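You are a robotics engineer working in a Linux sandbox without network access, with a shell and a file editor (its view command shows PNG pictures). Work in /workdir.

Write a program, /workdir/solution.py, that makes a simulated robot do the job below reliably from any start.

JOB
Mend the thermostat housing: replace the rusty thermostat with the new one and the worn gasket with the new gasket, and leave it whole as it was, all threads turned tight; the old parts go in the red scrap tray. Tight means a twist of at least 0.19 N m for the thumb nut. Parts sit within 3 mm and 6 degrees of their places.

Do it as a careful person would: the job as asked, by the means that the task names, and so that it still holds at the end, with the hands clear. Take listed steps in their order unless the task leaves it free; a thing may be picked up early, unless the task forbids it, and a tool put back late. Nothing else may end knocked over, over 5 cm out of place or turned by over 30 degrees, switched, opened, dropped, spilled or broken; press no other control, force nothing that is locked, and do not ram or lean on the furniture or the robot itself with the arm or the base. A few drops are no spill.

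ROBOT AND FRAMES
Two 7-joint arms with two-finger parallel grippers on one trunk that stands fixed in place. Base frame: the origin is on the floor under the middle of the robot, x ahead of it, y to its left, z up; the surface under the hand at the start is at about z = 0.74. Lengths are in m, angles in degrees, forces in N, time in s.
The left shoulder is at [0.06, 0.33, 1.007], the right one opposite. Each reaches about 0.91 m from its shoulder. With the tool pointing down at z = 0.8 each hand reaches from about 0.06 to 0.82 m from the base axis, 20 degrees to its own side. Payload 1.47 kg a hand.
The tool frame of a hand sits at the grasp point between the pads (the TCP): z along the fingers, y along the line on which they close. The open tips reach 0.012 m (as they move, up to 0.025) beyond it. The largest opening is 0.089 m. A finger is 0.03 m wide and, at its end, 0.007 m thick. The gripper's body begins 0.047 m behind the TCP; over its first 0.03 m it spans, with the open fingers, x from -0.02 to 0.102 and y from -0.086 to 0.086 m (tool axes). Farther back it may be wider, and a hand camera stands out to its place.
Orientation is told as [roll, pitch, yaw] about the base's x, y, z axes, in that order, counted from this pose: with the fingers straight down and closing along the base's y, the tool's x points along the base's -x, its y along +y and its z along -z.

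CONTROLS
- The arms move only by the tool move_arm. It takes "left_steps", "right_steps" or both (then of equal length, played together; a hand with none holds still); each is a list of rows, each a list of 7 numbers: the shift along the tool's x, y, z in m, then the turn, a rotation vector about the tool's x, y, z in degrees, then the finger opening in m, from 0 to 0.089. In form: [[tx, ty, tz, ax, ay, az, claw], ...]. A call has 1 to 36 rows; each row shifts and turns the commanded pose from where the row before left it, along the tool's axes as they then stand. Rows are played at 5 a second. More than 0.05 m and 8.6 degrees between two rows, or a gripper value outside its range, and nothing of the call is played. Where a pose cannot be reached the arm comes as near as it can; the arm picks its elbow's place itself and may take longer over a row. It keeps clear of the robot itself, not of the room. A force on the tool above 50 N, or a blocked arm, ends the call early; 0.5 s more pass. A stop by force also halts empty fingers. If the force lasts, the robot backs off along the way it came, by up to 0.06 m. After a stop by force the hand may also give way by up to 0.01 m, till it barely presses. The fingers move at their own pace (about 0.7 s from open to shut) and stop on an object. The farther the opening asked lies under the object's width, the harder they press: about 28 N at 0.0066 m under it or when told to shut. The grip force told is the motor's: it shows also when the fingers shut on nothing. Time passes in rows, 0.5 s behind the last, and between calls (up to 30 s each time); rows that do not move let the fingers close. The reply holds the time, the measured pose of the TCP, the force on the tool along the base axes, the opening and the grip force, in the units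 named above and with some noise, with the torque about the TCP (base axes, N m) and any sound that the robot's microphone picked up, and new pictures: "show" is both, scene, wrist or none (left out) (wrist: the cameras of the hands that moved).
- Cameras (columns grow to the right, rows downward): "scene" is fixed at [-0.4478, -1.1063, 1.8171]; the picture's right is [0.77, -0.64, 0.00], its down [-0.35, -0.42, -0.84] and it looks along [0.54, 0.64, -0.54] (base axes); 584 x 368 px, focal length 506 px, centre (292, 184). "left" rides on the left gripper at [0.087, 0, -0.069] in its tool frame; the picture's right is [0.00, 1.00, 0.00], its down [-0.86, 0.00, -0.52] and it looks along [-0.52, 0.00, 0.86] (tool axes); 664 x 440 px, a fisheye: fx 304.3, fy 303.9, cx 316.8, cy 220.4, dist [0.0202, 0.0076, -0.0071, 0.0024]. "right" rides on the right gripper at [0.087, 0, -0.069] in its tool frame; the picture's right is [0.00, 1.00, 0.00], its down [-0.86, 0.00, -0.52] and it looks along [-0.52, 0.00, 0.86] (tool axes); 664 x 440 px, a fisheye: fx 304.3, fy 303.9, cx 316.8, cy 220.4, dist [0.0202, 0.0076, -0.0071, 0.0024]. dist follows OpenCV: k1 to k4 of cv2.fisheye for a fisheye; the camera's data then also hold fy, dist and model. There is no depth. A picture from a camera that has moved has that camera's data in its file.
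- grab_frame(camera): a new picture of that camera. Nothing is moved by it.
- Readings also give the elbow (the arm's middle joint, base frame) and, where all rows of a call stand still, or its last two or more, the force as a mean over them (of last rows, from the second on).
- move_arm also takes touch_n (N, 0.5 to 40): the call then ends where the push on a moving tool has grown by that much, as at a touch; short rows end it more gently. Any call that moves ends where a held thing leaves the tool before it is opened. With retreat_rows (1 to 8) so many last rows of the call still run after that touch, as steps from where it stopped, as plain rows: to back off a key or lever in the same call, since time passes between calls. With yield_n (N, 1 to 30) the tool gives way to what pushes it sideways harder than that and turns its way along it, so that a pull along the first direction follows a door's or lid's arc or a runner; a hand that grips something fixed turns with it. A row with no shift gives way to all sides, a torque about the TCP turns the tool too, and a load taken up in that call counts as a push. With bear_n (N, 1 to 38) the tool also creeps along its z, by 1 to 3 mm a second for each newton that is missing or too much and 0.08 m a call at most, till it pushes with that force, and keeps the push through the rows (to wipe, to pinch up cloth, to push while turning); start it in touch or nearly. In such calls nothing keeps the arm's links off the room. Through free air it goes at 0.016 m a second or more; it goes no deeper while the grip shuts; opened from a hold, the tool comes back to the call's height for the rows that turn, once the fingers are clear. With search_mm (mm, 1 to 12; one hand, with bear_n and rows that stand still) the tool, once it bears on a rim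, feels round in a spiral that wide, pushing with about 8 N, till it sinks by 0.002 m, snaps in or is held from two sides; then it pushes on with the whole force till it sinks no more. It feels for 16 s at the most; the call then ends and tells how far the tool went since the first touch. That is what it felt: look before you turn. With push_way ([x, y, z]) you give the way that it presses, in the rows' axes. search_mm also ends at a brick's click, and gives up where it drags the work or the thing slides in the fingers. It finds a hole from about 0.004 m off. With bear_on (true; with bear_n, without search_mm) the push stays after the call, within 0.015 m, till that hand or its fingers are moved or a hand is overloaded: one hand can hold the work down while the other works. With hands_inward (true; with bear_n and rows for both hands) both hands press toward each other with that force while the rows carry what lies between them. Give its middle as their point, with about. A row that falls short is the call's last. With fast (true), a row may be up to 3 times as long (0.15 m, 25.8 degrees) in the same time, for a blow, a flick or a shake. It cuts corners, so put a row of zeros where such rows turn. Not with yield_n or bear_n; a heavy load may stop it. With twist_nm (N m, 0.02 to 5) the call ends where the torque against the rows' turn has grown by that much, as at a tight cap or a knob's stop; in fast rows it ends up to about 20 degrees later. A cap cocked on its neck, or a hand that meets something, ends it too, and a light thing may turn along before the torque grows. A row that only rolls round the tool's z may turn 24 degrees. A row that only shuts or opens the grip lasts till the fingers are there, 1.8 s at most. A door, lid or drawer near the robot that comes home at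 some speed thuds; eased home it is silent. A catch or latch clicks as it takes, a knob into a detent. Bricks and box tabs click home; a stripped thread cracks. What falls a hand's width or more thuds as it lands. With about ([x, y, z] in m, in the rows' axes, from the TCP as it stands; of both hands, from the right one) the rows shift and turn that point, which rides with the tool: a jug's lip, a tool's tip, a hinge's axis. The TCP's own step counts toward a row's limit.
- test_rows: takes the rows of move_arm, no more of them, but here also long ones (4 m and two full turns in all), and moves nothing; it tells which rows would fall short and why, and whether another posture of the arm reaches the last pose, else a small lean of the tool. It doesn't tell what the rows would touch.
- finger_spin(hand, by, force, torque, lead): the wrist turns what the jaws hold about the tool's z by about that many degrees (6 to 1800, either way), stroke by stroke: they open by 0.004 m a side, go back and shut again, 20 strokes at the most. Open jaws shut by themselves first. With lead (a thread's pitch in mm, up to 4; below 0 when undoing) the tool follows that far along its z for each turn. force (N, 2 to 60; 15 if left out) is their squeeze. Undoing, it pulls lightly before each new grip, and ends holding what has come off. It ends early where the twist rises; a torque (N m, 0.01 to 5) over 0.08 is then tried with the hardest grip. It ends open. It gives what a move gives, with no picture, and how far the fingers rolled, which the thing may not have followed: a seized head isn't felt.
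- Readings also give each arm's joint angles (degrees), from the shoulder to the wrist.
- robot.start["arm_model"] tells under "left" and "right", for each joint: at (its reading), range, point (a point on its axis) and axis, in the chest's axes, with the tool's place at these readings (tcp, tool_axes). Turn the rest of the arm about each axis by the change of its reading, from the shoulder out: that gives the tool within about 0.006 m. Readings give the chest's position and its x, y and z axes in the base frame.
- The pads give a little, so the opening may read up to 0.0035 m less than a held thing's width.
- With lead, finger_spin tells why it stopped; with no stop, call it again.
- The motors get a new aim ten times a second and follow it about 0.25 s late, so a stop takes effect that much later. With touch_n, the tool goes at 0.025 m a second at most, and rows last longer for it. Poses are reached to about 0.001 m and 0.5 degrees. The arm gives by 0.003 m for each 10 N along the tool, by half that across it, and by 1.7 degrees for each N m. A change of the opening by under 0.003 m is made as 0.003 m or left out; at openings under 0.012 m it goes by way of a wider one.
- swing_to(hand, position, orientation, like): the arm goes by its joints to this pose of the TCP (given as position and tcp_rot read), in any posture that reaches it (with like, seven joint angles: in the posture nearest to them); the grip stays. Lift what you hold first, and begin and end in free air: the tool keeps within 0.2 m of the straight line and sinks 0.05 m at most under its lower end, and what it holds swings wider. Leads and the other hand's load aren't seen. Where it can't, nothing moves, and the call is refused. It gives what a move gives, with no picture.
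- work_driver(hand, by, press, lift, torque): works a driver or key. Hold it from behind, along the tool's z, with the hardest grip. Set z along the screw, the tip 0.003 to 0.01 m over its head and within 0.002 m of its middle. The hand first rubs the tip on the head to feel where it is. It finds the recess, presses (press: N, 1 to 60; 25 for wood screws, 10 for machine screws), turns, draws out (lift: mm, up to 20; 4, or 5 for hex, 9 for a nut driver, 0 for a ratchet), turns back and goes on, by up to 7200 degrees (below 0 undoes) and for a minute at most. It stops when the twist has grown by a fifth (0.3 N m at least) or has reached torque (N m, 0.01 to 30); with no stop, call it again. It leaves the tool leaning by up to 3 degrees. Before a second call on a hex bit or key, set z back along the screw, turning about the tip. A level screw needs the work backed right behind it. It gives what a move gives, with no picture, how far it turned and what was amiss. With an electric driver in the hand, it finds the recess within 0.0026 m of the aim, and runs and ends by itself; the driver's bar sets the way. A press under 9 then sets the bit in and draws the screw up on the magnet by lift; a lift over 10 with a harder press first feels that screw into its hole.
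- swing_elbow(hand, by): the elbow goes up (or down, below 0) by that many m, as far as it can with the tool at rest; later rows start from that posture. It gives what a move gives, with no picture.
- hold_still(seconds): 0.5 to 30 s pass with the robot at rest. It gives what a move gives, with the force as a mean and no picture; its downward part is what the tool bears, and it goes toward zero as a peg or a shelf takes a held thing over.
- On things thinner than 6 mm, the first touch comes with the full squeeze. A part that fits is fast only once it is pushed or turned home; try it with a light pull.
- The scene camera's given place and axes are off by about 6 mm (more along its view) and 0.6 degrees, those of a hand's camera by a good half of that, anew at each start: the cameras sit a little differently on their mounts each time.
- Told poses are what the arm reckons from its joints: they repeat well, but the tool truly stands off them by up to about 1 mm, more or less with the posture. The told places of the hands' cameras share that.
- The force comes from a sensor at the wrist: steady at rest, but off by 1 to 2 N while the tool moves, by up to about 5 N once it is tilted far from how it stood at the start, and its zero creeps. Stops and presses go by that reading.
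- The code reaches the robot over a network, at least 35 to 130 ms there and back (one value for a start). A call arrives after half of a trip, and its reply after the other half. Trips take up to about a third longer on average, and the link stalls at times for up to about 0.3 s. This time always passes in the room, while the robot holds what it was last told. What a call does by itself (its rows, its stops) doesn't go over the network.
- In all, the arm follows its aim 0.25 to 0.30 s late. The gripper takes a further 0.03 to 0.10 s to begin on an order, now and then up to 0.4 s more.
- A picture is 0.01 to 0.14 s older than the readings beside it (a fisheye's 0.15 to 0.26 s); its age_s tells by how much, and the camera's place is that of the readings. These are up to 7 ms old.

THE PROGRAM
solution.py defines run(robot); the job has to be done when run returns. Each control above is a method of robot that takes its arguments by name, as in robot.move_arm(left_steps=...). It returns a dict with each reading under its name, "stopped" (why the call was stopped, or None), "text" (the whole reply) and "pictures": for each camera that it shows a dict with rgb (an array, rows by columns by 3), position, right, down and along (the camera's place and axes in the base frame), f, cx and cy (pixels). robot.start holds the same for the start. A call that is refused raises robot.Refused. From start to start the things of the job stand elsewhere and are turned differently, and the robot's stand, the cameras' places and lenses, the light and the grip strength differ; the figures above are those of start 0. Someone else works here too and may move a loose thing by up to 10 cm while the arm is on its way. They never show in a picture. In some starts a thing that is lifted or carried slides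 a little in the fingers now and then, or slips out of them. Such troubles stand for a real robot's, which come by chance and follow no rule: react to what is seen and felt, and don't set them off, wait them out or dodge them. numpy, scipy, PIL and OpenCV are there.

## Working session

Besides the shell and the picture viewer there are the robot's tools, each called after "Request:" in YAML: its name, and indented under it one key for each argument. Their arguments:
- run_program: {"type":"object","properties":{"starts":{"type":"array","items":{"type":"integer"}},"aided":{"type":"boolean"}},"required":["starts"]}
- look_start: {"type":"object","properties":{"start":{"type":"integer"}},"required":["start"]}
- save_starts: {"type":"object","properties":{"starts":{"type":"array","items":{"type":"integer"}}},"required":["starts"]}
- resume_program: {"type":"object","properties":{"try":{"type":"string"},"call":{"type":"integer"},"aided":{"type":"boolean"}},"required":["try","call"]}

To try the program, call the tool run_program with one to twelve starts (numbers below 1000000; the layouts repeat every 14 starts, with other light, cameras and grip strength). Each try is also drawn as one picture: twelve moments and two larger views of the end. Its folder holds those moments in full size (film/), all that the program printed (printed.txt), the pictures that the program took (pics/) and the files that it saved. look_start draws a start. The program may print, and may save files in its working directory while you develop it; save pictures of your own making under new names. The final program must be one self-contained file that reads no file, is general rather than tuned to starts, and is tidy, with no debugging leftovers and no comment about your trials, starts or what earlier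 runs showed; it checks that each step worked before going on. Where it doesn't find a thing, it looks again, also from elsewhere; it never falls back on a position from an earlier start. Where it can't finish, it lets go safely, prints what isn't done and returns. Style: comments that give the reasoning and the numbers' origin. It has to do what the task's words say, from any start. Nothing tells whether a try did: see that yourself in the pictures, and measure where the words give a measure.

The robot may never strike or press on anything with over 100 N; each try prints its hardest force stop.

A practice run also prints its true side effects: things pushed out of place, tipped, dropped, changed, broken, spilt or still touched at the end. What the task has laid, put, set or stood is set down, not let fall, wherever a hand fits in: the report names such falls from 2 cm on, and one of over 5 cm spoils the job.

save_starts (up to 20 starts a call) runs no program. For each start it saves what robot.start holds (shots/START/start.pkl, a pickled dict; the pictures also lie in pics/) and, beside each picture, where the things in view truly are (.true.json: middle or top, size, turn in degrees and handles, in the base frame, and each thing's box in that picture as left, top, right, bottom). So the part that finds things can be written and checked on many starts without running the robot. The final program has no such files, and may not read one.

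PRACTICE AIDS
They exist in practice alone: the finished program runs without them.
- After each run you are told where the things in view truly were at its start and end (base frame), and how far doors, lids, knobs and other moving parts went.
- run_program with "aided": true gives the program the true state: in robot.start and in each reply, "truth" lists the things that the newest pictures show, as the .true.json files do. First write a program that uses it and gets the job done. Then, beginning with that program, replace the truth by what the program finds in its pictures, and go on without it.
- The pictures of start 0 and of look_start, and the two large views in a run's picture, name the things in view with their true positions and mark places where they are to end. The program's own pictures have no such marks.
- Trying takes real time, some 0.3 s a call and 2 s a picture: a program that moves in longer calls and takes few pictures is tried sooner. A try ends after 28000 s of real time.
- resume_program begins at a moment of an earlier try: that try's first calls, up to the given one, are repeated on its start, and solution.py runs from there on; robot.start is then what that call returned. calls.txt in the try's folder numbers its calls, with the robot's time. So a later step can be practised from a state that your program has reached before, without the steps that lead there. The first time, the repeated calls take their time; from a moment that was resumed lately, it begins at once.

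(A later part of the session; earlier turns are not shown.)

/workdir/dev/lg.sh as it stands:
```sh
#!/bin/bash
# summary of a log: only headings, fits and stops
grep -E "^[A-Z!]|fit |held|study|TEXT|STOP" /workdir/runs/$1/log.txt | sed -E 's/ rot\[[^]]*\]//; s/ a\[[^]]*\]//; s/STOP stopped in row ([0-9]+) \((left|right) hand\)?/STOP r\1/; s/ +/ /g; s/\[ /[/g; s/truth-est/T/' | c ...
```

Request:
run_program:
  starts: [0,2,3,4,5,6,7,8,9,10,11,12]
  aided: true

```text
start 0: the program ran to its end; ended at 1060 s after 336 calls; force stops 0; side effects: stat gasket old was dropped, not set down; picture: runs/031_start0/film.png
truly, at the start (base frame, m): new thermostat middle [0.439, -0.057, 0.763], turned 178.0 degrees; new gasket middle [0.487, -0.345, 0.746], turned -150.0 degrees; water outlet middle [0.65, 0.12, 0.855], turned -90.0 degrees; thumb nut middle [0.645, 0.174, 0.834], turned -90.0 degrees; thumb nut middle [0.645, 0.066, 0.834], turned -90.0 degrees; worn gasket middle [0.645, 0.12, 0.81], turned -90.0 degrees; red scrap tray top [0.567, 0.419, 0.744], turned -60.0 degrees; red scrap tray middle [0.567, 0.419, 0.752], turned -60.0 degrees; ribbed board middle [0.499, -0.25, 0.748], turned -69.0 degrees; drilled block middle [0.625, -0.09, 0.756], turned -90.0 degrees
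truly, at the end (base frame, m): new thermostat middle [0.439, -0.057, 0.763], turned 178.0 degrees; new gasket middle [0.487, -0.345, 0.746], turned -150.0 degrees; water outlet middle [0.462, 0.13, 0.787], turned -75.0 degrees; thumb nut middle [0.469, 0.262, 0.756], turned -8.0 degrees; thumb nut middle [0.51, 0.01, 0.756], turned -145.0 degrees; rusty thermostat middle [0.645, 0.12, 0.798], turned -90.0 degrees; worn gasket middle [0.538, 0.162, 0.75], turned -100.0 degrees; red scrap tray top [0.567, 0.419, 0.744], turned -60.0 degrees; belt pulley middle [0.393, -0.318, 0.749], turned -71.0 degrees; red scrap tray middle [0.567, 0.419, 0.752], turned -60.0 degrees; ribbed board middle [0.499, -0.25, 0.748], turned -69.0 degrees
(injected) left thumb nut
left thumb nut: it slipped out of the fingers; trying again
(injected) water outlet
water outlet: it slipped out of the fingers; trying again
(injected) worn gasket
worn gasket: it slipped out of the fingers; trying again
(injected) worn gasket
worn gasket: it slipped out of the fingers; trying again
worn gasket: something is in the way of the fingers; trying again
worn gasket: it seems to be out of reach; trying again
worn gasket: it seems to be out of reach; trying again
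worn gasket: it seems to be out of reach; trying again
worn gasket: it seems to be out of reach; trying again
worn gasket: it seems to be out of reach; trying again
worn gasket: it seems to be out of reach; trying again
worn gasket: it seems to be out of reach; trying again
worn gasket: it seems to be out of reach; trying again
worn gasket: it seems to be out of reach; trying again
worn gasket: it seems to be out of reach; trying again
worn gasket: it seems to be out of reach; trying again
Stopped, because all tries with the worn gasket failed. Not done: scrap the worn gasket; scrap the rusty thermostat; fit the new thermostat; fit the new gasket; fit the water outlet; fit the left thumb nut; fit the right thumb nut; make sure that the left thumb nut is tight; make sure that the right thumb nut is tight.

start 2: the program ran to its end; ended at 1264 s after 564 calls; force stops 0; side effects: none; picture: runs/031_start2/film.png
truly, at the start (base frame, m): new thermostat middle [0.466, -0.072, 0.763], turned -80.0 degrees; new gasket middle [0.661, -0.432, 0.756], turned -80.0 degrees; water outlet middle [0.65, 0.02, 0.855], turned -90.0 degrees; thumb nut middle [0.645, 0.074, 0.834], turned -90.0 degrees; thumb nut middle [0.645, -0.034, 0.834], turned -90.0 degrees; worn gasket middle [0.645, 0.02, 0.81], turned -90.0 degrees; red scrap tray top [0.777, 0.227, 0.744], turned -84.0 degrees; drilled block middle [0.625, -0.19, 0.756], turned -90.0 degrees; belt pulley middle [0.517, -0.38, 0.749], turned -92.0 degrees
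truly, at the end (base frame, m): new gasket middle [0.645, 0.021, 0.81], turned -90.0 degrees; water outlet middle [0.65, 0.02, 0.855], turned -90.0 degrees; thumb nut middle [0.645, 0.074, 0.834], turned 21.0 degrees; thumb nut middle [0.645, -0.034, 0.834], turned 159.0 degrees; rusty thermostat middle [0.754, 0.155, 0.767], turned -54.0 degrees; worn gasket middle [0.776, 0.255, 0.75], turned -84.0 degrees; red scrap tray top [0.777, 0.227, 0.744], turned -84.0 degrees; belt pulley middle [0.517, -0.38, 0.749], turned -92.0 degrees
(injected) right thumb nut
right thumb nut: it slipped out of the fingers; trying again
right thumb nut: something is in the way of the fingers; trying again
right thumb nut: something is in the way of the fingers; trying again
(injected) right thumb nut
right thumb nut: it slipped out of the fingers; trying again
(injected) right thumb nut
right thumb nut: it slipped out of the fingers; trying again
(injected) rusty thermostat
rusty thermostat: it slipped out of the fingers; trying again
The housing is mended.

start 3: the program ran to its end; ended at 877 s after 447 calls; force stops 0; side effects: none; picture: runs/031_start3/film.png
truly, at the start (base frame, m): new thermostat middle [0.647, -0.119, 0.763], turned -93.0 degrees; new gasket middle [0.344, -0.305, 0.756], turned 22.0 degrees; water outlet middle [0.55, -0.03, 0.855], turned -90.0 degrees; thumb nut middle [0.545, 0.024, 0.834], turned -90.0 degrees; thumb nut middle [0.545, -0.084, 0.834], turned -90.0 degrees; worn gasket middle [0.545, -0.03, 0.81], turned -90.0 degrees; red scrap tray top [0.575, 0.211, 0.744], turned -126.0 degrees; red scrap tray middle [0.575, 0.211, 0.752], turned -126.0 degrees; drilled block middle [0.525, -0.24, 0.756], turned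 -90.0 degrees
truly, at the end (base frame, m): new gasket middle [0.546, -0.029, 0.81], turned -90.0 degrees; water outlet middle [0.55, -0.03, 0.855], turned -90.0 degrees; thumb nut middle [0.545, 0.024, 0.834], turned 110.0 degrees; thumb nut middle [0.545, -0.084, 0.834], turned 89.0 degrees; rusty thermostat middle [0.559, 0.138, 0.767], turned -67.0 degrees; worn gasket middle [0.593, 0.235, 0.75], turned 54.0 degrees; red scrap tray top [0.575, 0.211, 0.744], turned -126.0 degrees; belt pulley middle [0.302, -0.341, 0.749], turned -93.0 degrees; ribbed board middle [0.54, -0.405, 0.748], turned -90.0 degrees
(injected) water outlet
water outlet: it slipped out of the fingers; trying again
left thumb nut: the fingers missed it; trying again
The housing is mended.

start 4: the program ran to its end; ended at 1269 s after 555 calls; force stops 0; side effects: none; picture: runs/031_start4/film.png
truly, at the start (base frame, m): new thermostat middle [0.485, 0.088, 0.763], turned -166.0 degrees; new gasket middle [0.628, -0.265, 0.757], turned -63.0 degrees; water outlet middle [0.6, 0.17, 0.855], turned -90.0 degrees; thumb nut middle [0.595, 0.224, 0.834], turned -90.0 degrees; thumb nut middle [0.595, 0.116, 0.834], turned -90.0 degrees; worn gasket middle [0.595, 0.17, 0.81], turned -90.0 degrees; red scrap tray top [0.562, 0.42, 0.744], turned -50.0 degrees; belt pulley middle [0.467, -0.23, 0.749], turned -92.0 degrees; drilled block middle [0.575, -0.04, 0.756], turned -90.0 degrees; red scrap tray middle [0.562, 0.42, 0.752], turned -50.0 degrees
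truly, at the end (base frame, m): new gasket middle [0.596, 0.171, 0.81], turned -90.0 degrees; water outlet middle [0.599, 0.17, 0.855], turned -90.0 degrees; thumb nut middle [0.595, 0.224, 0.834], turned 40.0 degrees; thumb nut middle [0.595, 0.116, 0.834], turned 46.0 degrees; rusty thermostat middle [0.495, 0.455, 0.767], turned -51.0 degrees; worn gasket middle [0.581, 0.398, 0.75], turned -51.0 degrees; red scrap tray top [0.562, 0.42, 0.744], turned -50.0 degrees; red scrap tray middle [0.562, 0.42, 0.752], turned -50.0 degrees; belt pulley middle [0.467, -0.23, 0.749], turned -92.0 degrees
(injected) left thumb nut
left thumb nut: it slipped out of the fingers; trying again
(injected) water outlet
water outlet: it slipped out of the fingers; trying again
(injected) rusty thermostat
rusty thermostat: it slipped out of the fingers; trying again
new thermostat: the new thermostat is not where it was; trying again
(injected) new thermostat
new thermostat: it slipped out of the fingers; trying again
water outlet: it slipped out of the fingers; trying again
The housing is mended.

start 5: the program ran to its end; ended at 858 s after 296 calls; force stops 0; side effects: stat old was dropped, not set down; picture: runs/031_start5/film.png
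truly, at the start (base frame, m): new thermostat middle [0.611, -0.226, 0.763], turned -79.0 degrees; new gasket middle [0.596, -0.473, 0.757], turned 90.0 degrees; water outlet middle [0.55, -0.03, 0.855], turned -90.0 degrees; thumb nut middle [0.545, 0.024, 0.834], turned -90.0 degrees; thumb nut middle [0.545, -0.084, 0.834], turned -90.0 degrees; worn gasket middle [0.545, -0.03, 0.81], turned -90.0 degrees; red scrap tray top [0.61, 0.243, 0.744], turned -72.0 degrees
truly, at the end (base frame, m): new thermostat middle [0.611, -0.226, 0.763], turned -79.0 degrees; new gasket middle [0.596, -0.473, 0.757], turned 90.0 degrees; water outlet middle [0.375, -0.031, 0.787], turned -90.0 degrees; thumb nut middle [0.406, 0.085, 0.756], turned 4.0 degrees; thumb nut middle [0.41, -0.15, 0.756], turned 72.0 degrees; rusty thermostat middle [0.545, -0.03, 0.798], turned -88.0 degrees; worn gasket middle [0.62, 0.216, 0.75], turned -72.0 degrees; red scrap tray top [0.61, 0.244, 0.744], turned -72.0 degrees; belt pulley middle [0.417, -0.43, 0.749], turned -92.0 degrees; ribbed board middle [0.555, -0.417, 0.748], turned -60.0 degrees
(injected) left thumb nut
left thumb nut: it slipped out of the fingers; trying again
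(injected) worn gasket
worn gasket: it slipped out of the fingers; trying again
(injected) rusty thermostat
rusty thermostat: it slipped out of the fingers; trying again
Stopped, because the rusty thermostat is nowhere to be seen. Not done: scrap the rusty thermostat; fit the new thermostat; fit the new gasket; fit the water outlet; fit the left thumb nut; fit the right thumb nut; make sure that the left thumb nut is tight; make sure that the right thumb nut is tight.

start 6: the program ran to its end; ended at 2002 s after 776 calls; force stops 0; side effects: none; picture: runs/031_start6/film.png
truly, at the start (base frame, m): new thermostat middle [0.466, 0.053, 0.763], turned 147.0 degrees; new gasket middle [0.678, -0.242, 0.757], turned 103.0 degrees; water outlet middle [0.65, 0.17, 0.855], turned -90.0 degrees; thumb nut middle [0.645, 0.224, 0.834], turned -90.0 degrees; thumb nut middle [0.645, 0.116, 0.834], turned -90.0 degrees; worn gasket middle [0.645, 0.17, 0.81], turned -90.0 degrees; red scrap tray top [0.751, 0.452, 0.744], turned -121.0 degrees
truly, at the end (base frame, m): new gasket middle [0.646, 0.169, 0.81], turned 90.0 degrees; water outlet middle [0.65, 0.171, 0.855], turned -90.0 degrees; thumb nut middle [0.645, 0.224, 0.834], turned 45.0 degrees; thumb nut middle [0.645, 0.116, 0.834], turned 103.0 degrees; rusty thermostat middle [0.761, 0.527, 0.767], turned 0.0 degrees; worn gasket middle [0.743, 0.424, 0.75], turned -121.0 degrees; red scrap tray top [0.751, 0.452, 0.744], turned -121.0 degrees
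(injected) left thumb nut
left thumb nut: it slipped out of the fingers; trying again
(injected) water outlet
water outlet: it slipped out of the fingers; trying again
water outlet: something is in the way of the fingers; trying again
water outlet: something is in the way of the fingers; trying again
(injected) water outlet
water outlet: it slipped out of the fingers; trying again
water outlet: the water outlet is not where it was; trying again
water outlet: the water outlet is not where it was; trying again
water outlet: the water outlet is not where it was; trying again
water outlet: the water outlet is not where it was; trying again
water outlet: the water outlet is not where it was; trying again
water outlet: the water outlet is not where it was; trying again
(injected) worn gasket
worn gasket: it slipped out of the fingers; trying again
new gasket: it slipped out of the fingers; trying again
left thumb nut: it slipped out of the fingers; trying again
The housing is mended.

start 7: the program ran to its end; ended at 1529 s after 727 calls; force stops 0; side effects: none; picture: runs/031_start7/film.png
truly, at the start (base frame, m): new thermostat middle [0.501, 0.038, 0.763], turned 118.0 degrees; new gasket middle [0.761, -0.246, 0.757], turned 158.0 degrees; water outlet middle [0.65, 0.17, 0.855], turned -90.0 degrees; thumb nut middle [0.645, 0.224, 0.834], turned -90.0 degrees; thumb nut middle [0.645, 0.116, 0.834], turned -90.0 degrees; worn gasket middle [0.645, 0.17, 0.81], turned -90.0 degrees; red scrap tray top [0.76, 0.404, 0.744], turned -112.0 degrees; belt pulley middle [0.517, -0.23, 0.749], turned -92.0 degrees; drilled block middle [0.625, -0.04, 0.756], turned -90.0 degrees
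truly, at the end (base frame, m): new gasket middle [0.646, 0.171, 0.81], turned -90.0 degrees; water outlet middle [0.65, 0.171, 0.855], turned -90.0 degrees; thumb nut middle [0.645, 0.224, 0.834], turned -67.0 degrees; thumb nut middle [0.645, 0.116, 0.834], turned 93.0 degrees; rusty thermostat middle [0.756, 0.481, 0.767], turned -22.0 degrees; worn gasket middle [0.756, 0.374, 0.75], turned -111.0 degrees; red scrap tray top [0.76, 0.404, 0.744], turned -112.0 degrees
(injected) right thumb nut
right thumb nut: it slipped out of the fingers; trying again
(injected) right thumb nut
right thumb nut: it slipped out of the fingers; trying again
right thumb nut: something is in the way of the fingers; trying again
right thumb nut: something is in the way of the fingers; trying again
right thumb nut: something is in the way of the fingers; trying again
right thumb nut: something is in the way of the fingers; trying again
right thumb nut: something is in the way of the fingers; trying again
right thumb nut: something is in the way of the fingers; trying again
right thumb nut: something is in the way of the fingers; trying again
right thumb nut: something is in the way of the fingers; trying again
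right thumb nut: something is in the way of the fingers; trying again
right thumb nut: something is in the way of the fingers; trying again
(injected) right thumb nut
right thumb nut: it slipped out of the fingers; trying again
The housing is mended.

start 8: the program ran to its end; ended at 1036 s after 508 calls; force stops 0; side effects: none; picture: runs/031_start8/film.png
truly, at the start (base frame, m): new thermostat middle [0.41, -0.084, 0.763], turned -2.0 degrees; new gasket middle [0.733, -0.364, 0.755], turned -59.0 degrees; water outlet middle [0.6, 0.07, 0.855], turned -90.0 degrees; thumb nut middle [0.595, 0.124, 0.834], turned -90.0 degrees; thumb nut middle [0.595, 0.016, 0.834], turned -90.0 degrees; worn gasket middle [0.595, 0.07, 0.81], turned -90.0 degrees; red scrap tray top [0.603, 0.318, 0.744], turned -77.0 degrees; drilled block middle [0.575, -0.14, 0.756], turned -90.0 degrees; red scrap tray middle [0.603, 0.318, 0.752], turned -77.0 degrees; belt pulley middle [0.467, -0.33, 0.749], turned -92.0 degrees
truly, at the end (base frame, m): new gasket middle [0.595, 0.07, 0.81], turned -90.0 degrees; water outlet middle [0.6, 0.069, 0.855], turned -90.0 degrees; thumb nut middle [0.595, 0.124, 0.834], turned -89.0 degrees; thumb nut middle [0.595, 0.016, 0.834], turned 89.0 degrees; rusty thermostat middle [0.59, 0.242, 0.767], turned -76.0 degrees; worn gasket middle [0.599, 0.346, 0.75], turned -77.0 degrees; red scrap tray top [0.603, 0.318, 0.744], turned -77.0 degrees; belt pulley middle [0.467, -0.33, 0.749], turned -92.0 degrees
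(injected) left thumb nut
left thumb nut: it slipped out of the fingers; trying again
(injected) left thumb nut
left thumb nut: it slipped out of the fingers; trying again
(injected) left thumb nut
left thumb nut: it slipped out of the fingers; trying again
(injected) left thumb nut
left thumb nut: it slipped out of the fingers; trying again
The housing is mended.

start 9: the program ran to its end; ended at 1204 s after 412 calls; force stops 0; side effects: stat outlet on the floor; picture: runs/031_start9/film.png
truly, at the start (base frame, m): new thermostat middle [0.485, -0.355, 0.763], turned 122.0 degrees; new gasket middle [0.542, -0.5, 0.762], turned 105.0 degrees; water outlet middle [0.6, -0.03, 0.855], turned -90.0 degrees; thumb nut middle [0.595, 0.024, 0.834], turned -90.0 degrees; thumb nut middle [0.595, -0.084, 0.834], turned -90.0 degrees; worn gasket middle [0.595, -0.03, 0.81], turned -90.0 degrees; red scrap tray top [0.664, 0.199, 0.744], turned -54.0 degrees; drilled block middle [0.575, -0.24, 0.756], turned -90.0 degrees; belt pulley middle [0.495, -0.5, 0.749], turned -69.0 degrees
truly, at the end (base frame, m): new thermostat middle [0.595, -0.029, 0.798], turned 89.0 degrees; new gasket middle [0.595, -0.029, 0.81], turned 90.0 degrees; thumb nut middle [0.446, 0.094, 0.756], turned -121.0 degrees; thumb nut middle [0.449, -0.195, 0.756], turned -35.0 degrees; rusty thermostat middle [0.624, 0.256, 0.767], turned -54.0 degrees; worn gasket middle [0.682, 0.176, 0.75], turned -54.0 degrees; red scrap tray top [0.664, 0.199, 0.744], turned -54.0 degrees; belt pulley middle [0.495, -0.5, 0.749], turned -69.0 degrees; ribbed board middle [0.597, -0.427, 0.748], turned -66.0 degrees
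(injected) left thumb nut
left thumb nut: it slipped out of the fingers; trying again
(injected) right thumb nut
right thumb nut: it slipped out of the fingers; trying again
(injected) water outlet
water outlet: it slipped out of the fingers; trying again
(injected) water outlet
water outlet: it slipped out of the fingers; trying again
water outlet: it seems to be out of reach; trying again
water outlet: it seems to be out of reach; trying again
Stopped, because the water outlet is nowhere to be seen. Not done: fit the water outlet; fit the left thumb nut; fit the right thumb nut; make sure that the left thumb nut is tight; make sure that the right thumb nut is tight.

start 10: the program ran to its end; ended at 1013 s after 489 calls; force stops 0; side effects: none; picture: runs/031_start10/film.png
truly, at the start (base frame, m): new thermostat middle [0.799, 0.015, 0.763], turned 4.0 degrees; new gasket middle [0.737, -0.276, 0.762], turned -70.0 degrees; water outlet middle [0.7, 0.12, 0.855], turned -90.0 degrees; thumb nut middle [0.695, 0.174, 0.834], turned -90.0 degrees; thumb nut middle [0.695, 0.066, 0.834], turned -90.0 degrees; worn gasket middle [0.695, 0.12, 0.81], turned -90.0 degrees; red scrap tray top [0.638, 0.387, 0.744], turned -100.0 degrees
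truly, at the end (base frame, m): new gasket middle [0.695, 0.119, 0.81], turned 90.0 degrees; water outlet middle [0.7, 0.12, 0.855], turned -90.0 degrees; thumb nut middle [0.695, 0.174, 0.834], turned -5.0 degrees; thumb nut middle [0.695, 0.066, 0.834], turned 89.0 degrees; rusty thermostat middle [0.681, 0.451, 0.767], turned -70.0 degrees; worn gasket middle [0.641, 0.358, 0.75], turned -100.0 degrees; red scrap tray top [0.638, 0.387, 0.744], turned -100.0 degrees
(injected) water outlet
water outlet: it slipped out of the fingers; trying again
(injected) rusty thermostat
rusty thermostat: it slipped out of the fingers; trying again
(injected) rusty thermostat
rusty thermostat: it slipped out of the fingers; trying again
new thermostat: it has been moved; trying again
new thermostat: it slipped out of the fingers; trying again
The housing is mended.

start 11: the program ran to its end; ended at 1309 s after 585 calls; force stops 0; side effects: none; picture: runs/031_start11/film.png
truly, at the start (base frame, m): new thermostat middle [0.426, -0.1, 0.763], turned -71.0 degrees; new gasket middle [0.556, -0.389, 0.757], turned 34.0 degrees; water outlet middle [0.6, 0.02, 0.855], turned -90.0 degrees; thumb nut middle [0.595, 0.074, 0.834], turned -90.0 degrees; thumb nut middle [0.595, -0.034, 0.834], turned -90.0 degrees; worn gasket middle [0.595, 0.02, 0.81], turned -90.0 degrees; red scrap tray top [0.484, 0.298, 0.744], turned -59.0 degrees
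truly, at the end (base frame, m): new gasket middle [0.596, 0.02, 0.81], turned 90.0 degrees; water outlet middle [0.6, 0.021, 0.855], turned -90.0 degrees; thumb nut middle [0.595, 0.074, 0.834], turned -21.0 degrees; thumb nut middle [0.595, -0.034, 0.834], turned -120.0 degrees; rusty thermostat middle [0.473, 0.375, 0.767], turned -89.0 degrees; worn gasket middle [0.506, 0.278, 0.75], turned -59.0 degrees; red scrap tray top [0.484, 0.298, 0.744], turned -59.0 degrees; belt pulley middle [0.467, -0.38, 0.749], turned -92.0 degrees; red scrap tray middle [0.484, 0.298, 0.752], turned -59.0 degrees
(injected) left thumb nut
left thumb nut: it slipped out of the fingers; trying again
(injected) left thumb nut
left thumb nut: it slipped out of the fingers; trying again
(injected) water outlet
water outlet: it slipped out of the fingers; trying again
(injected) water outlet
water outlet: it slipped out of the fingers; trying again
The housing is mended.

start 12: the program ran to its end; ended at 1358 s after 633 calls; force stops 0; side effects: none; picture: runs/031_start12/film.png
truly, at the start (base frame, m): new thermostat middle [0.449, 0.012, 0.763], turned -144.0 degrees; new gasket middle [0.802, -0.241, 0.757], turned 39.0 degrees; water outlet middle [0.7, 0.17, 0.855], turned -90.0 degrees; thumb nut middle [0.695, 0.224, 0.834], turned -90.0 degrees; thumb nut middle [0.695, 0.116, 0.834], turned -90.0 degrees; worn gasket middle [0.695, 0.17, 0.81], turned -90.0 degrees; red scrap tray top [0.643, 0.434, 0.744], turned -104.0 degrees; belt pulley middle [0.567, -0.23, 0.749], turned -92.0 degrees; drilled block middle [0.675, -0.04, 0.756], turned -90.0 degrees
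truly, at the end (base frame, m): new gasket middle [0.696, 0.169, 0.81], turned 90.0 degrees; water outlet middle [0.699, 0.17, 0.855], turned -90.0 degrees; thumb nut middle [0.695, 0.224, 0.834], turned -97.0 degrees; thumb nut middle [0.695, 0.116, 0.834], turned 121.0 degrees; rusty thermostat middle [0.691, 0.494, 0.767], turned -46.0 degrees; worn gasket middle [0.643, 0.406, 0.75], turned -105.0 degrees; red scrap tray top [0.643, 0.434, 0.744], turned -104.0 degrees
right thumb nut: it slipped out of the fingers; trying again
(injected) right thumb nut
right thumb nut: it slipped out of the fingers; trying again
(injected) right thumb nut
right thumb nut: it slipped out of the fingers; trying again
(injected) water outlet
water outlet: it slipped out of the fingers; trying again
(injected) rusty thermostat
rusty thermostat: it slipped out of the fingers; trying again
rusty thermostat: the rusty thermostat is not where it was; trying again
The housing is mended.
```

```bash
cd /workdir/dev; ./lg.sh 031_start5 170 | awk '/INJECT rusty/{f=1} f' | head -40; echo ......; ./lg.sh 031_start0 170 | awk '/INJECT worn/{f=1} f' | head -70
```

```text
INJECT rusty thermostat
!!! Mishap set_down it slipped out of the fingers
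FREE_HAND
FIND rusty thermostat
 fit rusty thermostat s0.35 [623.1 167.6 763.2] yaw 71.8 tilt 0.0 | T [-78.1 -197.6 34.8] yaw 2 tilt 0
 fit rusty thermostat s0.45 [545.6 -29.7 797.3] yaw 2.1 tilt 0.1 | T [-0.6 -0.3 0.7] yaw 2 tilt 0
 fit rusty thermostat s0.53 [547.1 -30.5 797.9] yaw 2.9 tilt 4.4 | T [-2.1 0.5 0.1] yaw 2 tilt 0
 fit rusty thermostat s0.00 None
 fit rusty thermostat s0.45 [545.8 -28.6 797.6] yaw 1.0 tilt 0.1 | T [-0.8 -1.4 0.4] yaw 2 tilt 0
 fit rusty thermostat s0.49 [546.7 -30. 797.8] yaw 2.8 tilt 2.6 | T [-1.7 -0. 0.2] yaw 2 tilt 0
 fit rusty thermostat s0.31 [637.5 163.2 763.3] yaw 170.4 tilt 0.0 | T [-92.5 -193.2 34.7] yaw 2 tilt 0
 fit rusty thermostat s0.37 [635.3 153.9 762.4] yaw 18.8 tilt 21.4 | T [-90.3 -183.9 35.6] yaw 2 tilt 0
 fit rusty thermostat s0.39 [608.5 170.3 763.2] yaw 72.0 tilt 0.0 | T [-63.5 -200.3 34.8] yaw 2 tilt 0
 fit rusty thermostat s0.42 [625. 167.3 761.5] yaw -57.8 tilt 57.9 | T [-80. -197.3 36.5] yaw 2 tilt 0
 fit rusty thermostat s0.22 [631.3 198.4 763.2] yaw 95.4 tilt 0.0 | T [-86.3 -228.4 34.8] yaw 2 tilt 0
 fit rusty thermostat s0.25 [626.9 205.3 765.9] yaw 37.1 tilt 13.0 | T [-81.9 -235.3 32.1] yaw 2 tilt 0
 fit rusty thermostat s0.26 [635.7 186.1 763.1] yaw 44.7 tilt 0.0 | T [-90.7 -216.1 34.9] yaw 2 tilt 0
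 fit rusty thermostat s0.33 [609.2 247.4 762. ] yaw -103.0 tilt 135.2 | T [-64.2 -277.4 36. ] yaw 2 tilt 0
 fit rusty thermostat s0.36 [596.9 236.5 763.2] yaw 113.1 tilt 0.0
 fit rusty thermostat s0.37 [597.3 233.1 765.1] yaw 136.7 tilt 11.8
PARK
 fit rusty thermostat s0.29 [566.2 -373.1 763.2] yaw 134.8 tilt 0.0 | T [-21.2 343.1 34.8] yaw 2 tilt 0
 fit rusty thermostat s0.32 [516.3 -277.9 763.6] yaw 79.6 tilt 20.4 | T [28.7 247.9 34.4] yaw 2 tilt 0
 fit rusty thermostat s0.30 [533.4 -278.4 763.4] yaw 16.5 tilt 0.0 | T [11.6 248.4 34.6] yaw 2 tilt 0
 fit rusty thermostat s0.34 [554.7 -382.7 767.5] yaw 125.2 tilt 27.9 | T [-9.7 352.7 30.5] yaw 2 tilt 0
PARK
 fit rusty thermostat s0.37 [603.5 278.9 763.2] yaw -12.4 tilt 0.0 | T [-58.5 -308.9 34.8] yaw 2 tilt 0
 fit rusty thermostat s0.44 [604.9 277.6 767.1] yaw 150.1 tilt 13.4 | T [-59.9 -307.6 30.9] yaw 2 tilt 0
 fit rusty thermostat s0.24 [612.5 233.7 763. ] yaw 6.3 tilt 0.0 | T [-67.5 -263.7 35. ] yaw 2 tilt 0
 fit rusty thermostat s0.25 [604.5 242. 772.9] yaw -39.7 tilt 115.3 | T [-59.5 -272. 25.1] yaw 2 tilt 0
 fit rusty thermostat s0.34 [588.6 278.5 763.2] yaw -0.7 tilt 0.0 | T [-43.6 -308.5 34.8] yaw 2 tilt 0
 fit rusty thermostat s0.42 [586.6 273. 766.9] yaw 152.2 tilt 26.1 | T [-41.6 -303. 31.1] yaw 2 tilt 0
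 fit rusty thermostat s0.23 [610.6 233.2 763.3] yaw 128.0 tilt 0.0 | T [-65.6 -263.2 34.7] yaw 2 tilt 0
 fit rusty thermostat s0.24 [610.3 231.9 765.8] yaw 28.2 tilt 4.5 | T [-65.3 -261.9 32.2] yaw 2 tilt 0
PARK
 fit rusty thermostat s0.30 [524.5 -303.8 763.2] yaw 64.5 tilt 0.0 | T [20.5 273.8 34.8] yaw 2 tilt 0
 fit rusty thermostat s0.46 [526.1 -295.1 764.3] yaw 98.0 tilt 133.5 | T [18.9 265.1 33.7] yaw 2 tilt 0
 fit rusty thermostat s0.21 [517.6 -278.4 763.1] yaw 13.9 tilt 0.0 | T [27.4 248.4 34.9] yaw 2 tilt 0
 fit rusty thermostat s0.29 [517.3 -269.3 761.9] yaw 6.4 tilt 138.6 | T [27.7 239.3 36.1] yaw 2 tilt 0
 fit rusty thermostat s0.23 [519.3 -422.2 763.1] yaw 94.5 tilt 0.0 | T [25.7 392.2 34.9] yaw 2 tilt 0
......
INJECT worn gasket
!!! Mishap pick it slipped out of the fingers
FREE_HAND
FIND worn gasket
 fit worn gasket s0.28 [581.3 338.1 757. ] yaw 93.1 tilt 7.5 | T [63.7 -217.1 53. ] yaw 0 tilt 0
 fit worn gasket s0.57 [644.5 120.4 809.8] yaw -0.0 tilt 0.0 | T [0.5 0.6 0.2] yaw 0 tilt 0
 fit worn gasket s0.59 [644.5 120.4 809.8] yaw -0.0 tilt 0.4 | T [0.5 0.6 0.2] yaw 0 tilt 0
 fit worn gasket s0.05 [682.5 83. 748.3] yaw 8.1 tilt 3.7 | T [-37.5 38. 61.7] yaw 0 tilt 0
 fit worn gasket s0.58 [644.4 120.5 809.9] yaw -0.1 tilt 0.0 | T [0.6 0.5 0.1] yaw 0 tilt 0
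 fit worn gasket s0.59 [644.4 120.5 810.1] yaw -0.1 tilt 0.5 | T [0.6 0.5 -0.1] yaw 0 tilt 0
PICK worn gasket ('left', 0, 'tool tilt 0', 'goal', array([580., 391., 744.]), 'tilt 0')
 fit worn gasket s0.64 [644.6 120.5 810.1] yaw -0.2 tilt 0.6 | T [0.4 0.5 -0.1] yaw 0 tilt 0
 fit worn gasket s0.64 [644.7 120.3 810.2] yaw -0.5 tilt 0.7 | T [0.3 0.7 -0.2] yaw 0 tilt 0
SET_DOWN worn gasket
INJECT worn gasket
!!! Mishap set_down it slipped out of the fingers
FREE_HAND
FIND worn gasket
 fit worn gasket s0.74 [537.9 162.5 754.8] yaw -9.9 tilt 0.7 | T [0.1 0.5 0.2] yaw -10 tilt 1
 fit worn gasket s0.74 [538. 162.4 747.2] yaw -10.0 tilt 178.9 | T [0. 0.6 7.8] yaw -10 tilt 1
 fit worn gasket s0.69 [538.2 162.4 755.1] yaw 170.2 tilt 1.3 | T [-0.2 0.6 -0.1] yaw -10 tilt 1
 fit worn gasket s0.68 [538.1 162.4 747.7] yaw -9.8 tilt 179.1 | T [-0.1 0.6 7.3] yaw -10 tilt 1
PICK worn gasket ('left', 43, 'tool tilt 37', 'goal', array([586., 395., 744.]), 'tilt 0')
 fit worn gasket s0.66 [537.9 162.2 755.3] yaw -10.0 tilt 2.3 | T [0.1 0.8 -0.3] yaw -10 tilt 1
 fit worn gasket s0.65 [537.9 162.2 754.6] yaw -10.2 tilt 3.0 | T [0.1 0.8 0.4] yaw -10 tilt 1
 245 541.6 l 9r d[-27.6 -0.1 35.6] touch_n=5 -> [490.4 177.7 824.6] w22.4 F[-0.1 -0.1 1. ] T0.01 J7 -130 STOP r6: the force on the tool changed by as much as was asked; t
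!!! Mishap pick something is in the way of the fingers
FREE_HAND
FIND worn gasket
 fit worn gasket s0.67 [537.6 162.1 750.6] yaw 170.3 tilt 5.0 | T [0.4 -0.1 -0.6] yaw -10 tilt 5
 fit worn gasket s0.67 [537.6 162. 750.3] yaw -9.7 tilt 4.6 | T [0.4 -0. -0.3] yaw -10 tilt 5
 fit worn gasket s0.67 [537.6 161.7 750.3] yaw 170.5 tilt 4.9 | T [0.4 0.3 -0.3] yaw -10 tilt 5
 fit worn gasket s0.68 [537.6 161.8 750.3] yaw -9.5 tilt 5.1 | T [0.4 0.2 -0.3] yaw -10 tilt 5
FREE_HAND
FIND worn gasket
 fit worn gasket s0.67 [537.5 162.1 751. ] yaw -9.6 tilt 5.6 | T [0.5 -0.1 -1. ] yaw -10 tilt 5
 fit worn gasket s0.68 [537.6 161.9 750.6] yaw -9.6 tilt 4.2 | T [0.4 0.1 -0.6] yaw -10 tilt 5
 fit worn gasket s0.66 [537.5 162. 750.1] yaw 170.4 tilt 4.9 | T [0.5 -0. -0.1] yaw -10 tilt 5
 fit worn gasket s0.66 [537.5 162.1 750.2] yaw 170.4 tilt 5.2 | T [0.5 -0.1 -0.2] yaw -10 tilt 5
FREE_HAND
FIND worn gasket
 fit worn gasket s0.68 [537.3 162. 750.9] yaw 170.4 tilt 5.1 | T [0.7 -0. -0.9] yaw -10 tilt 5
 fit worn gasket s0.68 [537.4 162. 750.8] yaw -9.6 tilt 5.1 | T [0.6 -0. -0.8] yaw -10 tilt 5
 fit worn gasket s0.67 [537.8 161.8 750.4] yaw -9.6 tilt 4.3 | T [0.2 0.2 -0.4] yaw -10 tilt 5
 fit worn gasket s0.68 [537.8 161.8 750.4] yaw 170.3 tilt 4.4 | T [0.2 0.2 -0.4] yaw -10 tilt 5
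FREE_HAND
FIND worn gasket
 fit worn gasket s0.69 [537.8 162.1 750.8] yaw -9.7 tilt 5.5 | T [0.2 -0.1 -0.8] yaw -10 tilt 5
 fit worn gasket s0.69 [537.8 162.1 750.8] yaw -9.7 tilt 5.4 | T [0.2 -0.1 -0.8] yaw -10 tilt 5
 fit worn gasket s0.68 [537.5 162.1 750. ] yaw -9.6 tilt 5.0 | T [0.5 -0.1 0. ] yaw -10 tilt 5
 fit worn gasket s0.67 [537.5 162.1 749.8] yaw 170.4 tilt 4.7 | T [0.5 -0.1 0.2] yaw -10 tilt 5
FREE_HAND
FIND worn gasket
 fit worn gasket s0.68 [537.6 161.9 750.6] yaw -9.6 tilt 4.5 | T [0.4 0.1 -0.6] yaw -10 tilt 5
 fit worn gasket s0.69 [537.6 161.9 750.5] yaw 170.4 tilt 4.3 | T [0.4 0.1 -0.5] yaw -10 tilt 5
 fit worn gasket s0.66 [538. 161.9 750.5] yaw -9.6 tilt 4.5 | T [0. 0.1 -0.5] yaw -10 tilt 5
 fit worn gasket s0.65 [538. 161.9 750.5] yaw 170.4 tilt 4.5 | T [0. 0.1 -0.5] yaw -10 tilt 5
FREE_HAND
FIND worn gasket
 fit worn gasket s0.68 [537.8 162. 750.7] yaw 170.4 tilt 4.5 | T [0.2 0. -0.7] yaw -10 tilt 5
 fit worn gasket s0.68 [537.7 162. 750.7] yaw 170.4 tilt 4.9 | T [0.3 -0. -0.7] yaw -10 tilt 5
 fit worn gasket s0.66 [537.6 162. 750.3] yaw 170.4 tilt 4.5 | T [0.4 -0. -0.3] yaw -10 tilt 5
 fit worn gasket s0.67 [537.6 162.1 750.3] yaw -9.6 tilt 4.5 | T [0.4 -0.1 -0.3] yaw -10 tilt 5
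FREE_HAND
FIND worn gasket
 fit worn gasket s0.67 [537.4 162.1 750.6] yaw -9.6 tilt 4.8 | T [0.6 -0.1 -0.6] yaw -10 tilt 5
 fit worn gasket s0.68 [537.5 162.1 750.5] yaw 170.4 tilt 4.5 | T [0.5 -0.1 -0.5] yaw -10 tilt 5
 fit worn gasket s0.65 [537.5 162.1 750.3] yaw 170.4 tilt 4.8 | T [0.5 -0.1 -0.3] yaw -10 tilt 5
 fit worn gasket s0.66 [537.5 162.1 750.3] yaw 170.4 tilt 4.9 | T [0.5 -0.1 -0.3] yaw -10 tilt 5
FREE_HAND
```

```bash
cd /workdir/dev; ./lg.sh 031_start9 170 | awk '/INJECT water/{f=1} f' | head -90; ls ../runs/031_start9 | head -100 | tr '\n' ' '
```

```text
INJECT water outlet
!!! Mishap set_down it slipped out of the fingers
FREE_HAND
FIND water outlet
 fit water outlet s0.14 [696.8 -79.8 788. ] yaw 46.4 tilt 0.0 | T [-80.8 46.8 78. ] yaw -3 tilt 18
 fit water outlet s0.22 [598.6 -28.3 856.1] yaw 1.2 tilt 0.1 | T [17.4 -4.7 9.9] yaw -3 tilt 18
 fit water outlet s0.58 [614.9 -32.6 866.5] yaw -1.9 tilt 17.7 | T [1.1 -0.4 -0.5] yaw -3 tilt 18
 fit water outlet s0.20 [647.3 -70.6 788. ] yaw 14.8 tilt 0.0 | T [-31.3 37.6 78. ] yaw -3 tilt 18
 fit water outlet s0.22 [598.8 -28.7 856.3] yaw -2.0 tilt 0.1 | T [17.2 -4.3 9.7] yaw -3 tilt 18
 fit water outlet s0.53 [615. -32.5 866.9] yaw -2.1 tilt 18.1 | T [1. -0.5 -0.9] yaw -3 tilt 18
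PICK water outlet ('right', 3, 'tool tilt 4', 'goal', array([400., -50., 740.]), 'tilt 0')
 fit water outlet s0.54 [615. -32.4 866.8] yaw -2.0 tilt 18.1 | T [1. -0.6 -0.8] yaw -3 tilt 18
 fit water outlet s0.54 [614.9 -32.4 866.5] yaw -2.0 tilt 18.1 | T [1.1 -0.6 -0.5] yaw -3 tilt 18
SET_DOWN water outlet
INJECT water outlet
 TEXT heard: thud
!!! Mishap set_down it slipped out of the fingers
FREE_HAND
FIND water outlet
 fit water outlet s0.02 [615.3 60.6 787.8] yaw -155.2 tilt 0.0 | T [-73.3 228.4 -764.8] yaw 101 tilt 115
 fit water outlet s0.18 [584.6 -112. 783.6] yaw 104.8 tilt 83.5 | T [-42.6 401. -760.6] yaw 101 tilt 115
 fit water outlet s0.24 [237.4 31. 787.9] yaw 25.5 tilt 0.0 | T [304.6 258. -764.9] yaw 101 tilt 115
 fit water outlet s0.32 [234.3 23.7 782.8] yaw 123.5 tilt 74.3 | T [307.7 265.3 -759.8] yaw 101 tilt 115
 fit water outlet s-0.11 [614.3 -72. 788.3] yaw -154.2 tilt 0.0 | T [-72.3 361. -765.3] yaw 101 tilt 115
 fit water outlet s-0.06 [598.8 37.3 780.2] yaw -115.2 tilt 9.4 | T [-56.8 251.7 -757.2] yaw 101 tilt 115
 fit water outlet s0.17 [502.6 -395.3 788.1] yaw -164.0 tilt 0.0 | T [39.4 684.3 -765.1] yaw 101 tilt 115
 fit water outlet s0.33 [498.4 -386.7 762.3] yaw 66.8 tilt 117.1 | T [43.6 675.7 -739.3] yaw 101 tilt 115
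 fit water outlet s0.18 [523.9 -337.8 788. ] yaw 123.9 tilt 0.0 | T [18.1 626.8 -765. ] yaw 101 tilt 115
 fit water outlet s0.23 [495.5 -372.8 786.3] yaw 45.1 tilt 97.7 | T [46.5 661.8 -763.3] yaw 101 tilt 115
PARK
 fit water outlet s0.19 [231.2 83.3 788. ] yaw 155.9 tilt 0.0 | T [310.8 205.7 -765. ] yaw 101 tilt 115
 fit water outlet s0.26 [238.8 170.7 787.8] yaw -26.6 tilt 3.6 | T [303.2 118.3 -764.8] yaw 101 tilt 115
 fit water outlet s0.34 [879.4 69.8 788.1] yaw 117.6 tilt 0.0 | T [-337.4 219.2 -765.1] yaw 101 tilt 115
 fit water outlet s0.38 [880. 79.9 799.7] yaw 117.4 tilt 11.4 | T [-338. 209.1 -776.7] yaw 101 tilt 115
 fit water outlet s0.46 [906.3 46. 787.8] yaw 28.5 tilt 0.0 | T [-364.3 243. -764.8] yaw 101 tilt 115
 fit water outlet s0.36 [901.7 42.6 794.2] yaw 16.6 tilt 6.3 | T [-359.7 246.4 -771.2] yaw 101 tilt 115
PICK worn gasket ('left', 0, 'tool tilt 0', 'goal', array([680., 175., 744.]), 'tilt 0')
 fit worn gasket s0.64 [595.8 -29.6 810.5] yaw -0.2 tilt 0.1 | T [-0.8 -0.4 -0.5] yaw 0 tilt 0
 fit worn gasket s0.64 [595.8 -29.6 810.5] yaw -0.2 tilt 0.2 | T [-0.8 -0.4 -0.5] yaw 0 tilt 0
SET_DOWN worn gasket
 fit worn gasket s0.71 [680.7 176.3 804.1] yaw 35.8 tilt 0.6 | T [0.3 -0.3 -0.1] yaw 36 tilt 0
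 fit worn gasket s0.71 [680.7 176.3 804. ] yaw 35.8 tilt 0.8 | T [0.3 -0.3 -0. ] yaw 36 tilt 0
 held [52.2 -0.2 26.9] [-0.1 -0.5 -0.2] nominal [51.5 -0. 26. ]
 fit scrap tray s0.82 [665.6 199.5 751.5] yaw 125.8 tilt 0.0 | T [-1.6 -0.5 0.5] yaw 36 tilt 0
 fit scrap tray s0.82 [665.7 199.5 751.5] yaw 125.9 tilt 0.0 | T [-1.7 -0.5 0.5] yaw 36 tilt 0
 274 706.1 l 10r d[-0.1 0. 14. ] touch_n=2.5 -> [639.8 146.1 770.9] w18.0 F[0. -0.6 0.4] T-0.01 J7 53 STOP r8: the force on the tool changed by as much as was asked; the 
 fit worn gasket s0.54 [682.2 176.6 750.2] yaw 35.8 tilt 0.3 | T [-0.2 -0.6 -0.2] yaw 36 tilt 0
 fit worn gasket s0.54 [682.2 176.6 750.3] yaw 35.7 tilt 0.5 | T [-0.2 -0.6 -0.3] yaw 36 tilt 0
PICK rusty thermostat ('left', 0, 'tool tilt 0', 'goal', array([625., 256., 744.]), 'tilt 0')
 fit rusty thermostat s0.51 [594.8 -28.5 797.5] yaw 179.4 tilt 0.0 | T [0.2 -1.5 0.5] yaw 0 tilt 0
 fit rusty thermostat s0.53 [594.9 -28.1 798.5] yaw 179.8 tilt 0.0 | T [0.1 -1.9 -0.5] yaw 0 tilt 0
SET_DOWN rusty thermostat
 fit rusty thermostat s0.74 [624.5 256.5 822.1] yaw -144.1 tilt 0.5 | T [0.5 -1.5 -1.1] yaw 36 tilt 0
 fit rusty thermostat s0.77 [624.8 256.2 822. ] yaw -144.0 tilt 1.9 | T [0.2 -1.2 -1. ] yaw 36 tilt 0
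 held [0.1 0.2 59.5] [-0. -0.3 0. ] nominal [0. 0. 60.]
 fit scrap tray s0.66 [665.6 200.1 751.5] yaw 126.3 tilt 0.0 | T [-1.6 -1.1 0.5] yaw 36 tilt 0
 fit scrap tray s0.71 [665.5 200.1 751.5] yaw 126.3 tilt 0.0 | T [-1.5 -1.1 0.5] yaw 36 tilt 0
 289 735.5 l 10r d[-0.1 0. 14. ] touch_n=2.5 -> [624. 256.4 804.8] w12.0 F[-0.1 -0.5 0.4] T-0.01 J7 134 STOP r7: the force on the tool changed by as much as was asked; th
 fit rusty thermostat s0.60 [624.5 256.4 767.2] yaw -143.7 tilt 0.0 | T [-0.5 -0.4 -0.2] yaw 36 tilt 0
 fit rusty thermostat s0.60 [624.5 256.4 767.2] yaw -143.7 tilt 0.0 | T [-0.5 -0.4 -0.2] yaw 36 tilt 0
PICK new thermostat ('right', 0, 'tool tilt 0', 'goal', array([595., -29., 774.]), 'tilt 0')
PARK
 fit new thermostat s0.72 [485.1 -354.6 763. ] yaw -148.0 tilt 0.0 | T [-0.1 -0.4 -0. ] yaw 212 tilt 0
 fit new thermostat s0.72 [485.2 -354.7 762.8] yaw -148.0 tilt 0.0 | T [-0.2 -0.3 0.2] yaw 212 tilt 0
INSERT new thermostat
 fit new thermostat s0.59 [595.5 -28.8 869.3] yaw 180.0 tilt 0.1 | T [-0.5 -0.2 0.7] yaw 180 tilt 0
 fit new thermostat s0.63 [595.6 -29.6 869. ] yaw -179.5 tilt 2.0 | T [-0.6 0.6 1. ] yaw 180 tilt 0
 held [-2.1 0.5 59.9] [0. -2.1 -0.6] nominal [0. 0. 60.]
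LINE_UP new thermostat
 fit new thermostat s0.48 [595.3 -27.8 806.9] yaw 179.9 tilt 0.3 | T [-0.3 -0.2 0.1] yaw 179 tilt 2
 fit new thermostat s0.48 [595.3 -27.5 807. ] yaw -179.8 tilt 1.0 | T [-0.3 -0.5 -0. ] yaw 179 tilt 2
 held [-2. 0.6 59.8] [-0. -2. -0.7] nominal [0. 0. 60.]
 fit housing s0.57 [595.1 -28.7 783.2] yaw -0.1 tilt 0.1 | T [86.9 204.7 -33.2] yaw 36 tilt 0
 311 774.6 r 11r d[-0.4 0. 12. ] touch_n=3 -> [594.7 -29.2 834.7] w12.0 F[-0.2 -0.2 -0.2] T0.00 J7 -61 STOP r9: the force on the tool changed by as much as was asked; the
 fit new thermostat s0.60 [594.7 -27.7 797.9] yaw 179.5 tilt 0.1 | T [0.3 -1.3 0.1] yaw 179 tilt 0
 fit new thermostat s0.60 [594.6 -27.7 797.8] yaw 179.0 tilt 0.1 | T [0.4 -1.3 0.2] yaw 179 tilt 0
PICK new gasket ('right', 0, 'tool tilt 14', 'goal', array([595., -28., 804.]), 'tilt 0')
 fit new gasket s0.25 [545.4 -504.6 759.8] yaw 15.1 tilt 14.7 | T [-3.4 4.6 2.2] yaw 195 tilt 13
 fit new gasket s0.82 [541.9 -500.2 761.9] yaw 15.7 tilt 13.5 | T [0.1 0.2 0.1] yaw 195 tilt 13
INSERT new gasket
 fit new gasket s0.81 [596. -28.4 850.5] yaw -0.1 tilt 0.6 | T [-0. -0.6 -0.5] yaw 180 tilt 1
 fit new gasket s0.81 [596. -28.2 850.5] yaw 0.1 tilt 0.7 | T [-0. -0.8 -0.5] yaw 180 tilt 1
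 held [52.2 0.1 26.8] [-0.1 -0.5 -0.1] nominal [51.5 -0. 26. ]
LINE_UP new gasket
 fit new gasket s0.81 [594.9 -28.5 837.1] yaw -0.0 tilt 0.1 | T [0.1 -0.5 -0.1] yaw 180 tilt 0
 fit new gasket s0.81 [594.9 -28.3 837.2] yaw 0.1 tilt 0.2 | T [0.1 -0.7 -0.2] yaw 180 tilt 0
 held [52.1 0. 26.9] [-0.2 -0.6 -0.2] nominal [51.5 -0. 26. ]
 fit housing s0.49 [594.5 -28.8 783.2] yaw -0.1 tilt 0.1 | T [87.5 204.8 -33.2] yaw 36 tilt 0
 331 809.8 r 26r d[-0.3 0.2 30. ] touch_n=3 -> [542.3 -28.2 831.1] w18.0 F[-0.2 0. 0.7] T0.01 J7 33 STOP r24: the force on the tool changed by as much as was asked; the
 fit new gasket s0.86 [594.8 -28.1 810.1] yaw 0.1 tilt 0.1 | T [0.2 -0.9 -0.1] yaw 180 tilt 0
003l.pkl 005l.pkl 009l.pkl 062l.pkl 064l.pkl 067l.pkl 071l.pkl 076l.pkl 089l.pkl 095l.pkl 100l.pkl 155r.pkl 157r.pkl 159r.pkl 161r.pkl 163r.pkl 165r.pkl 169r.pkl 179r.pkl 185r.pkl 189r.pkl 204r.pkl 206r.pkl 208r.pkl 210r.pkl 213r.pkl 225r.pkl 227r.pkl 229r.pkl 231r.pkl 233r.pkl 235r.pkl 237r.pkl 239r.pkl 241r.pkl 243r.pkl 247l.pkl 249l.pkl 251l.pkl 253l.pkl 255l.pkl 257l.pkl 260l.pkl 271l.pkl 277l.pkl 279l.pkl 286l.pkl 292l.pkl 296r.pkl 304r.pkl 307r.pkl 314r.pkl 316r.pkl 323r.pkl 326r.pkl 334r.pkl 337r.pkl 339r.pkl 341r.pkl 343r.pkl 345r.pkl 347r.pkl 349r.pkl 351r.pkl 353r.pkl 355r.pkl 357r.pkl 359r.pkl 361r.pkl 363r.pkl 365r.pkl 367r.pkl 369r.pkl 371r.pkl 375l.pkl 377l.pkl 379l.pkl 381l.pkl 384r.pkl 386r.pkl 388r.pkl 390r.pkl 392r.pkl 394r.pkl 396r.pkl 398r.pkl 401l.pkl 403l.pkl 405l.pkl 407l.pkl 409l.pkl 411l.pkl calls.txt film film.png log.txt pics printed.txt solution.py 
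```

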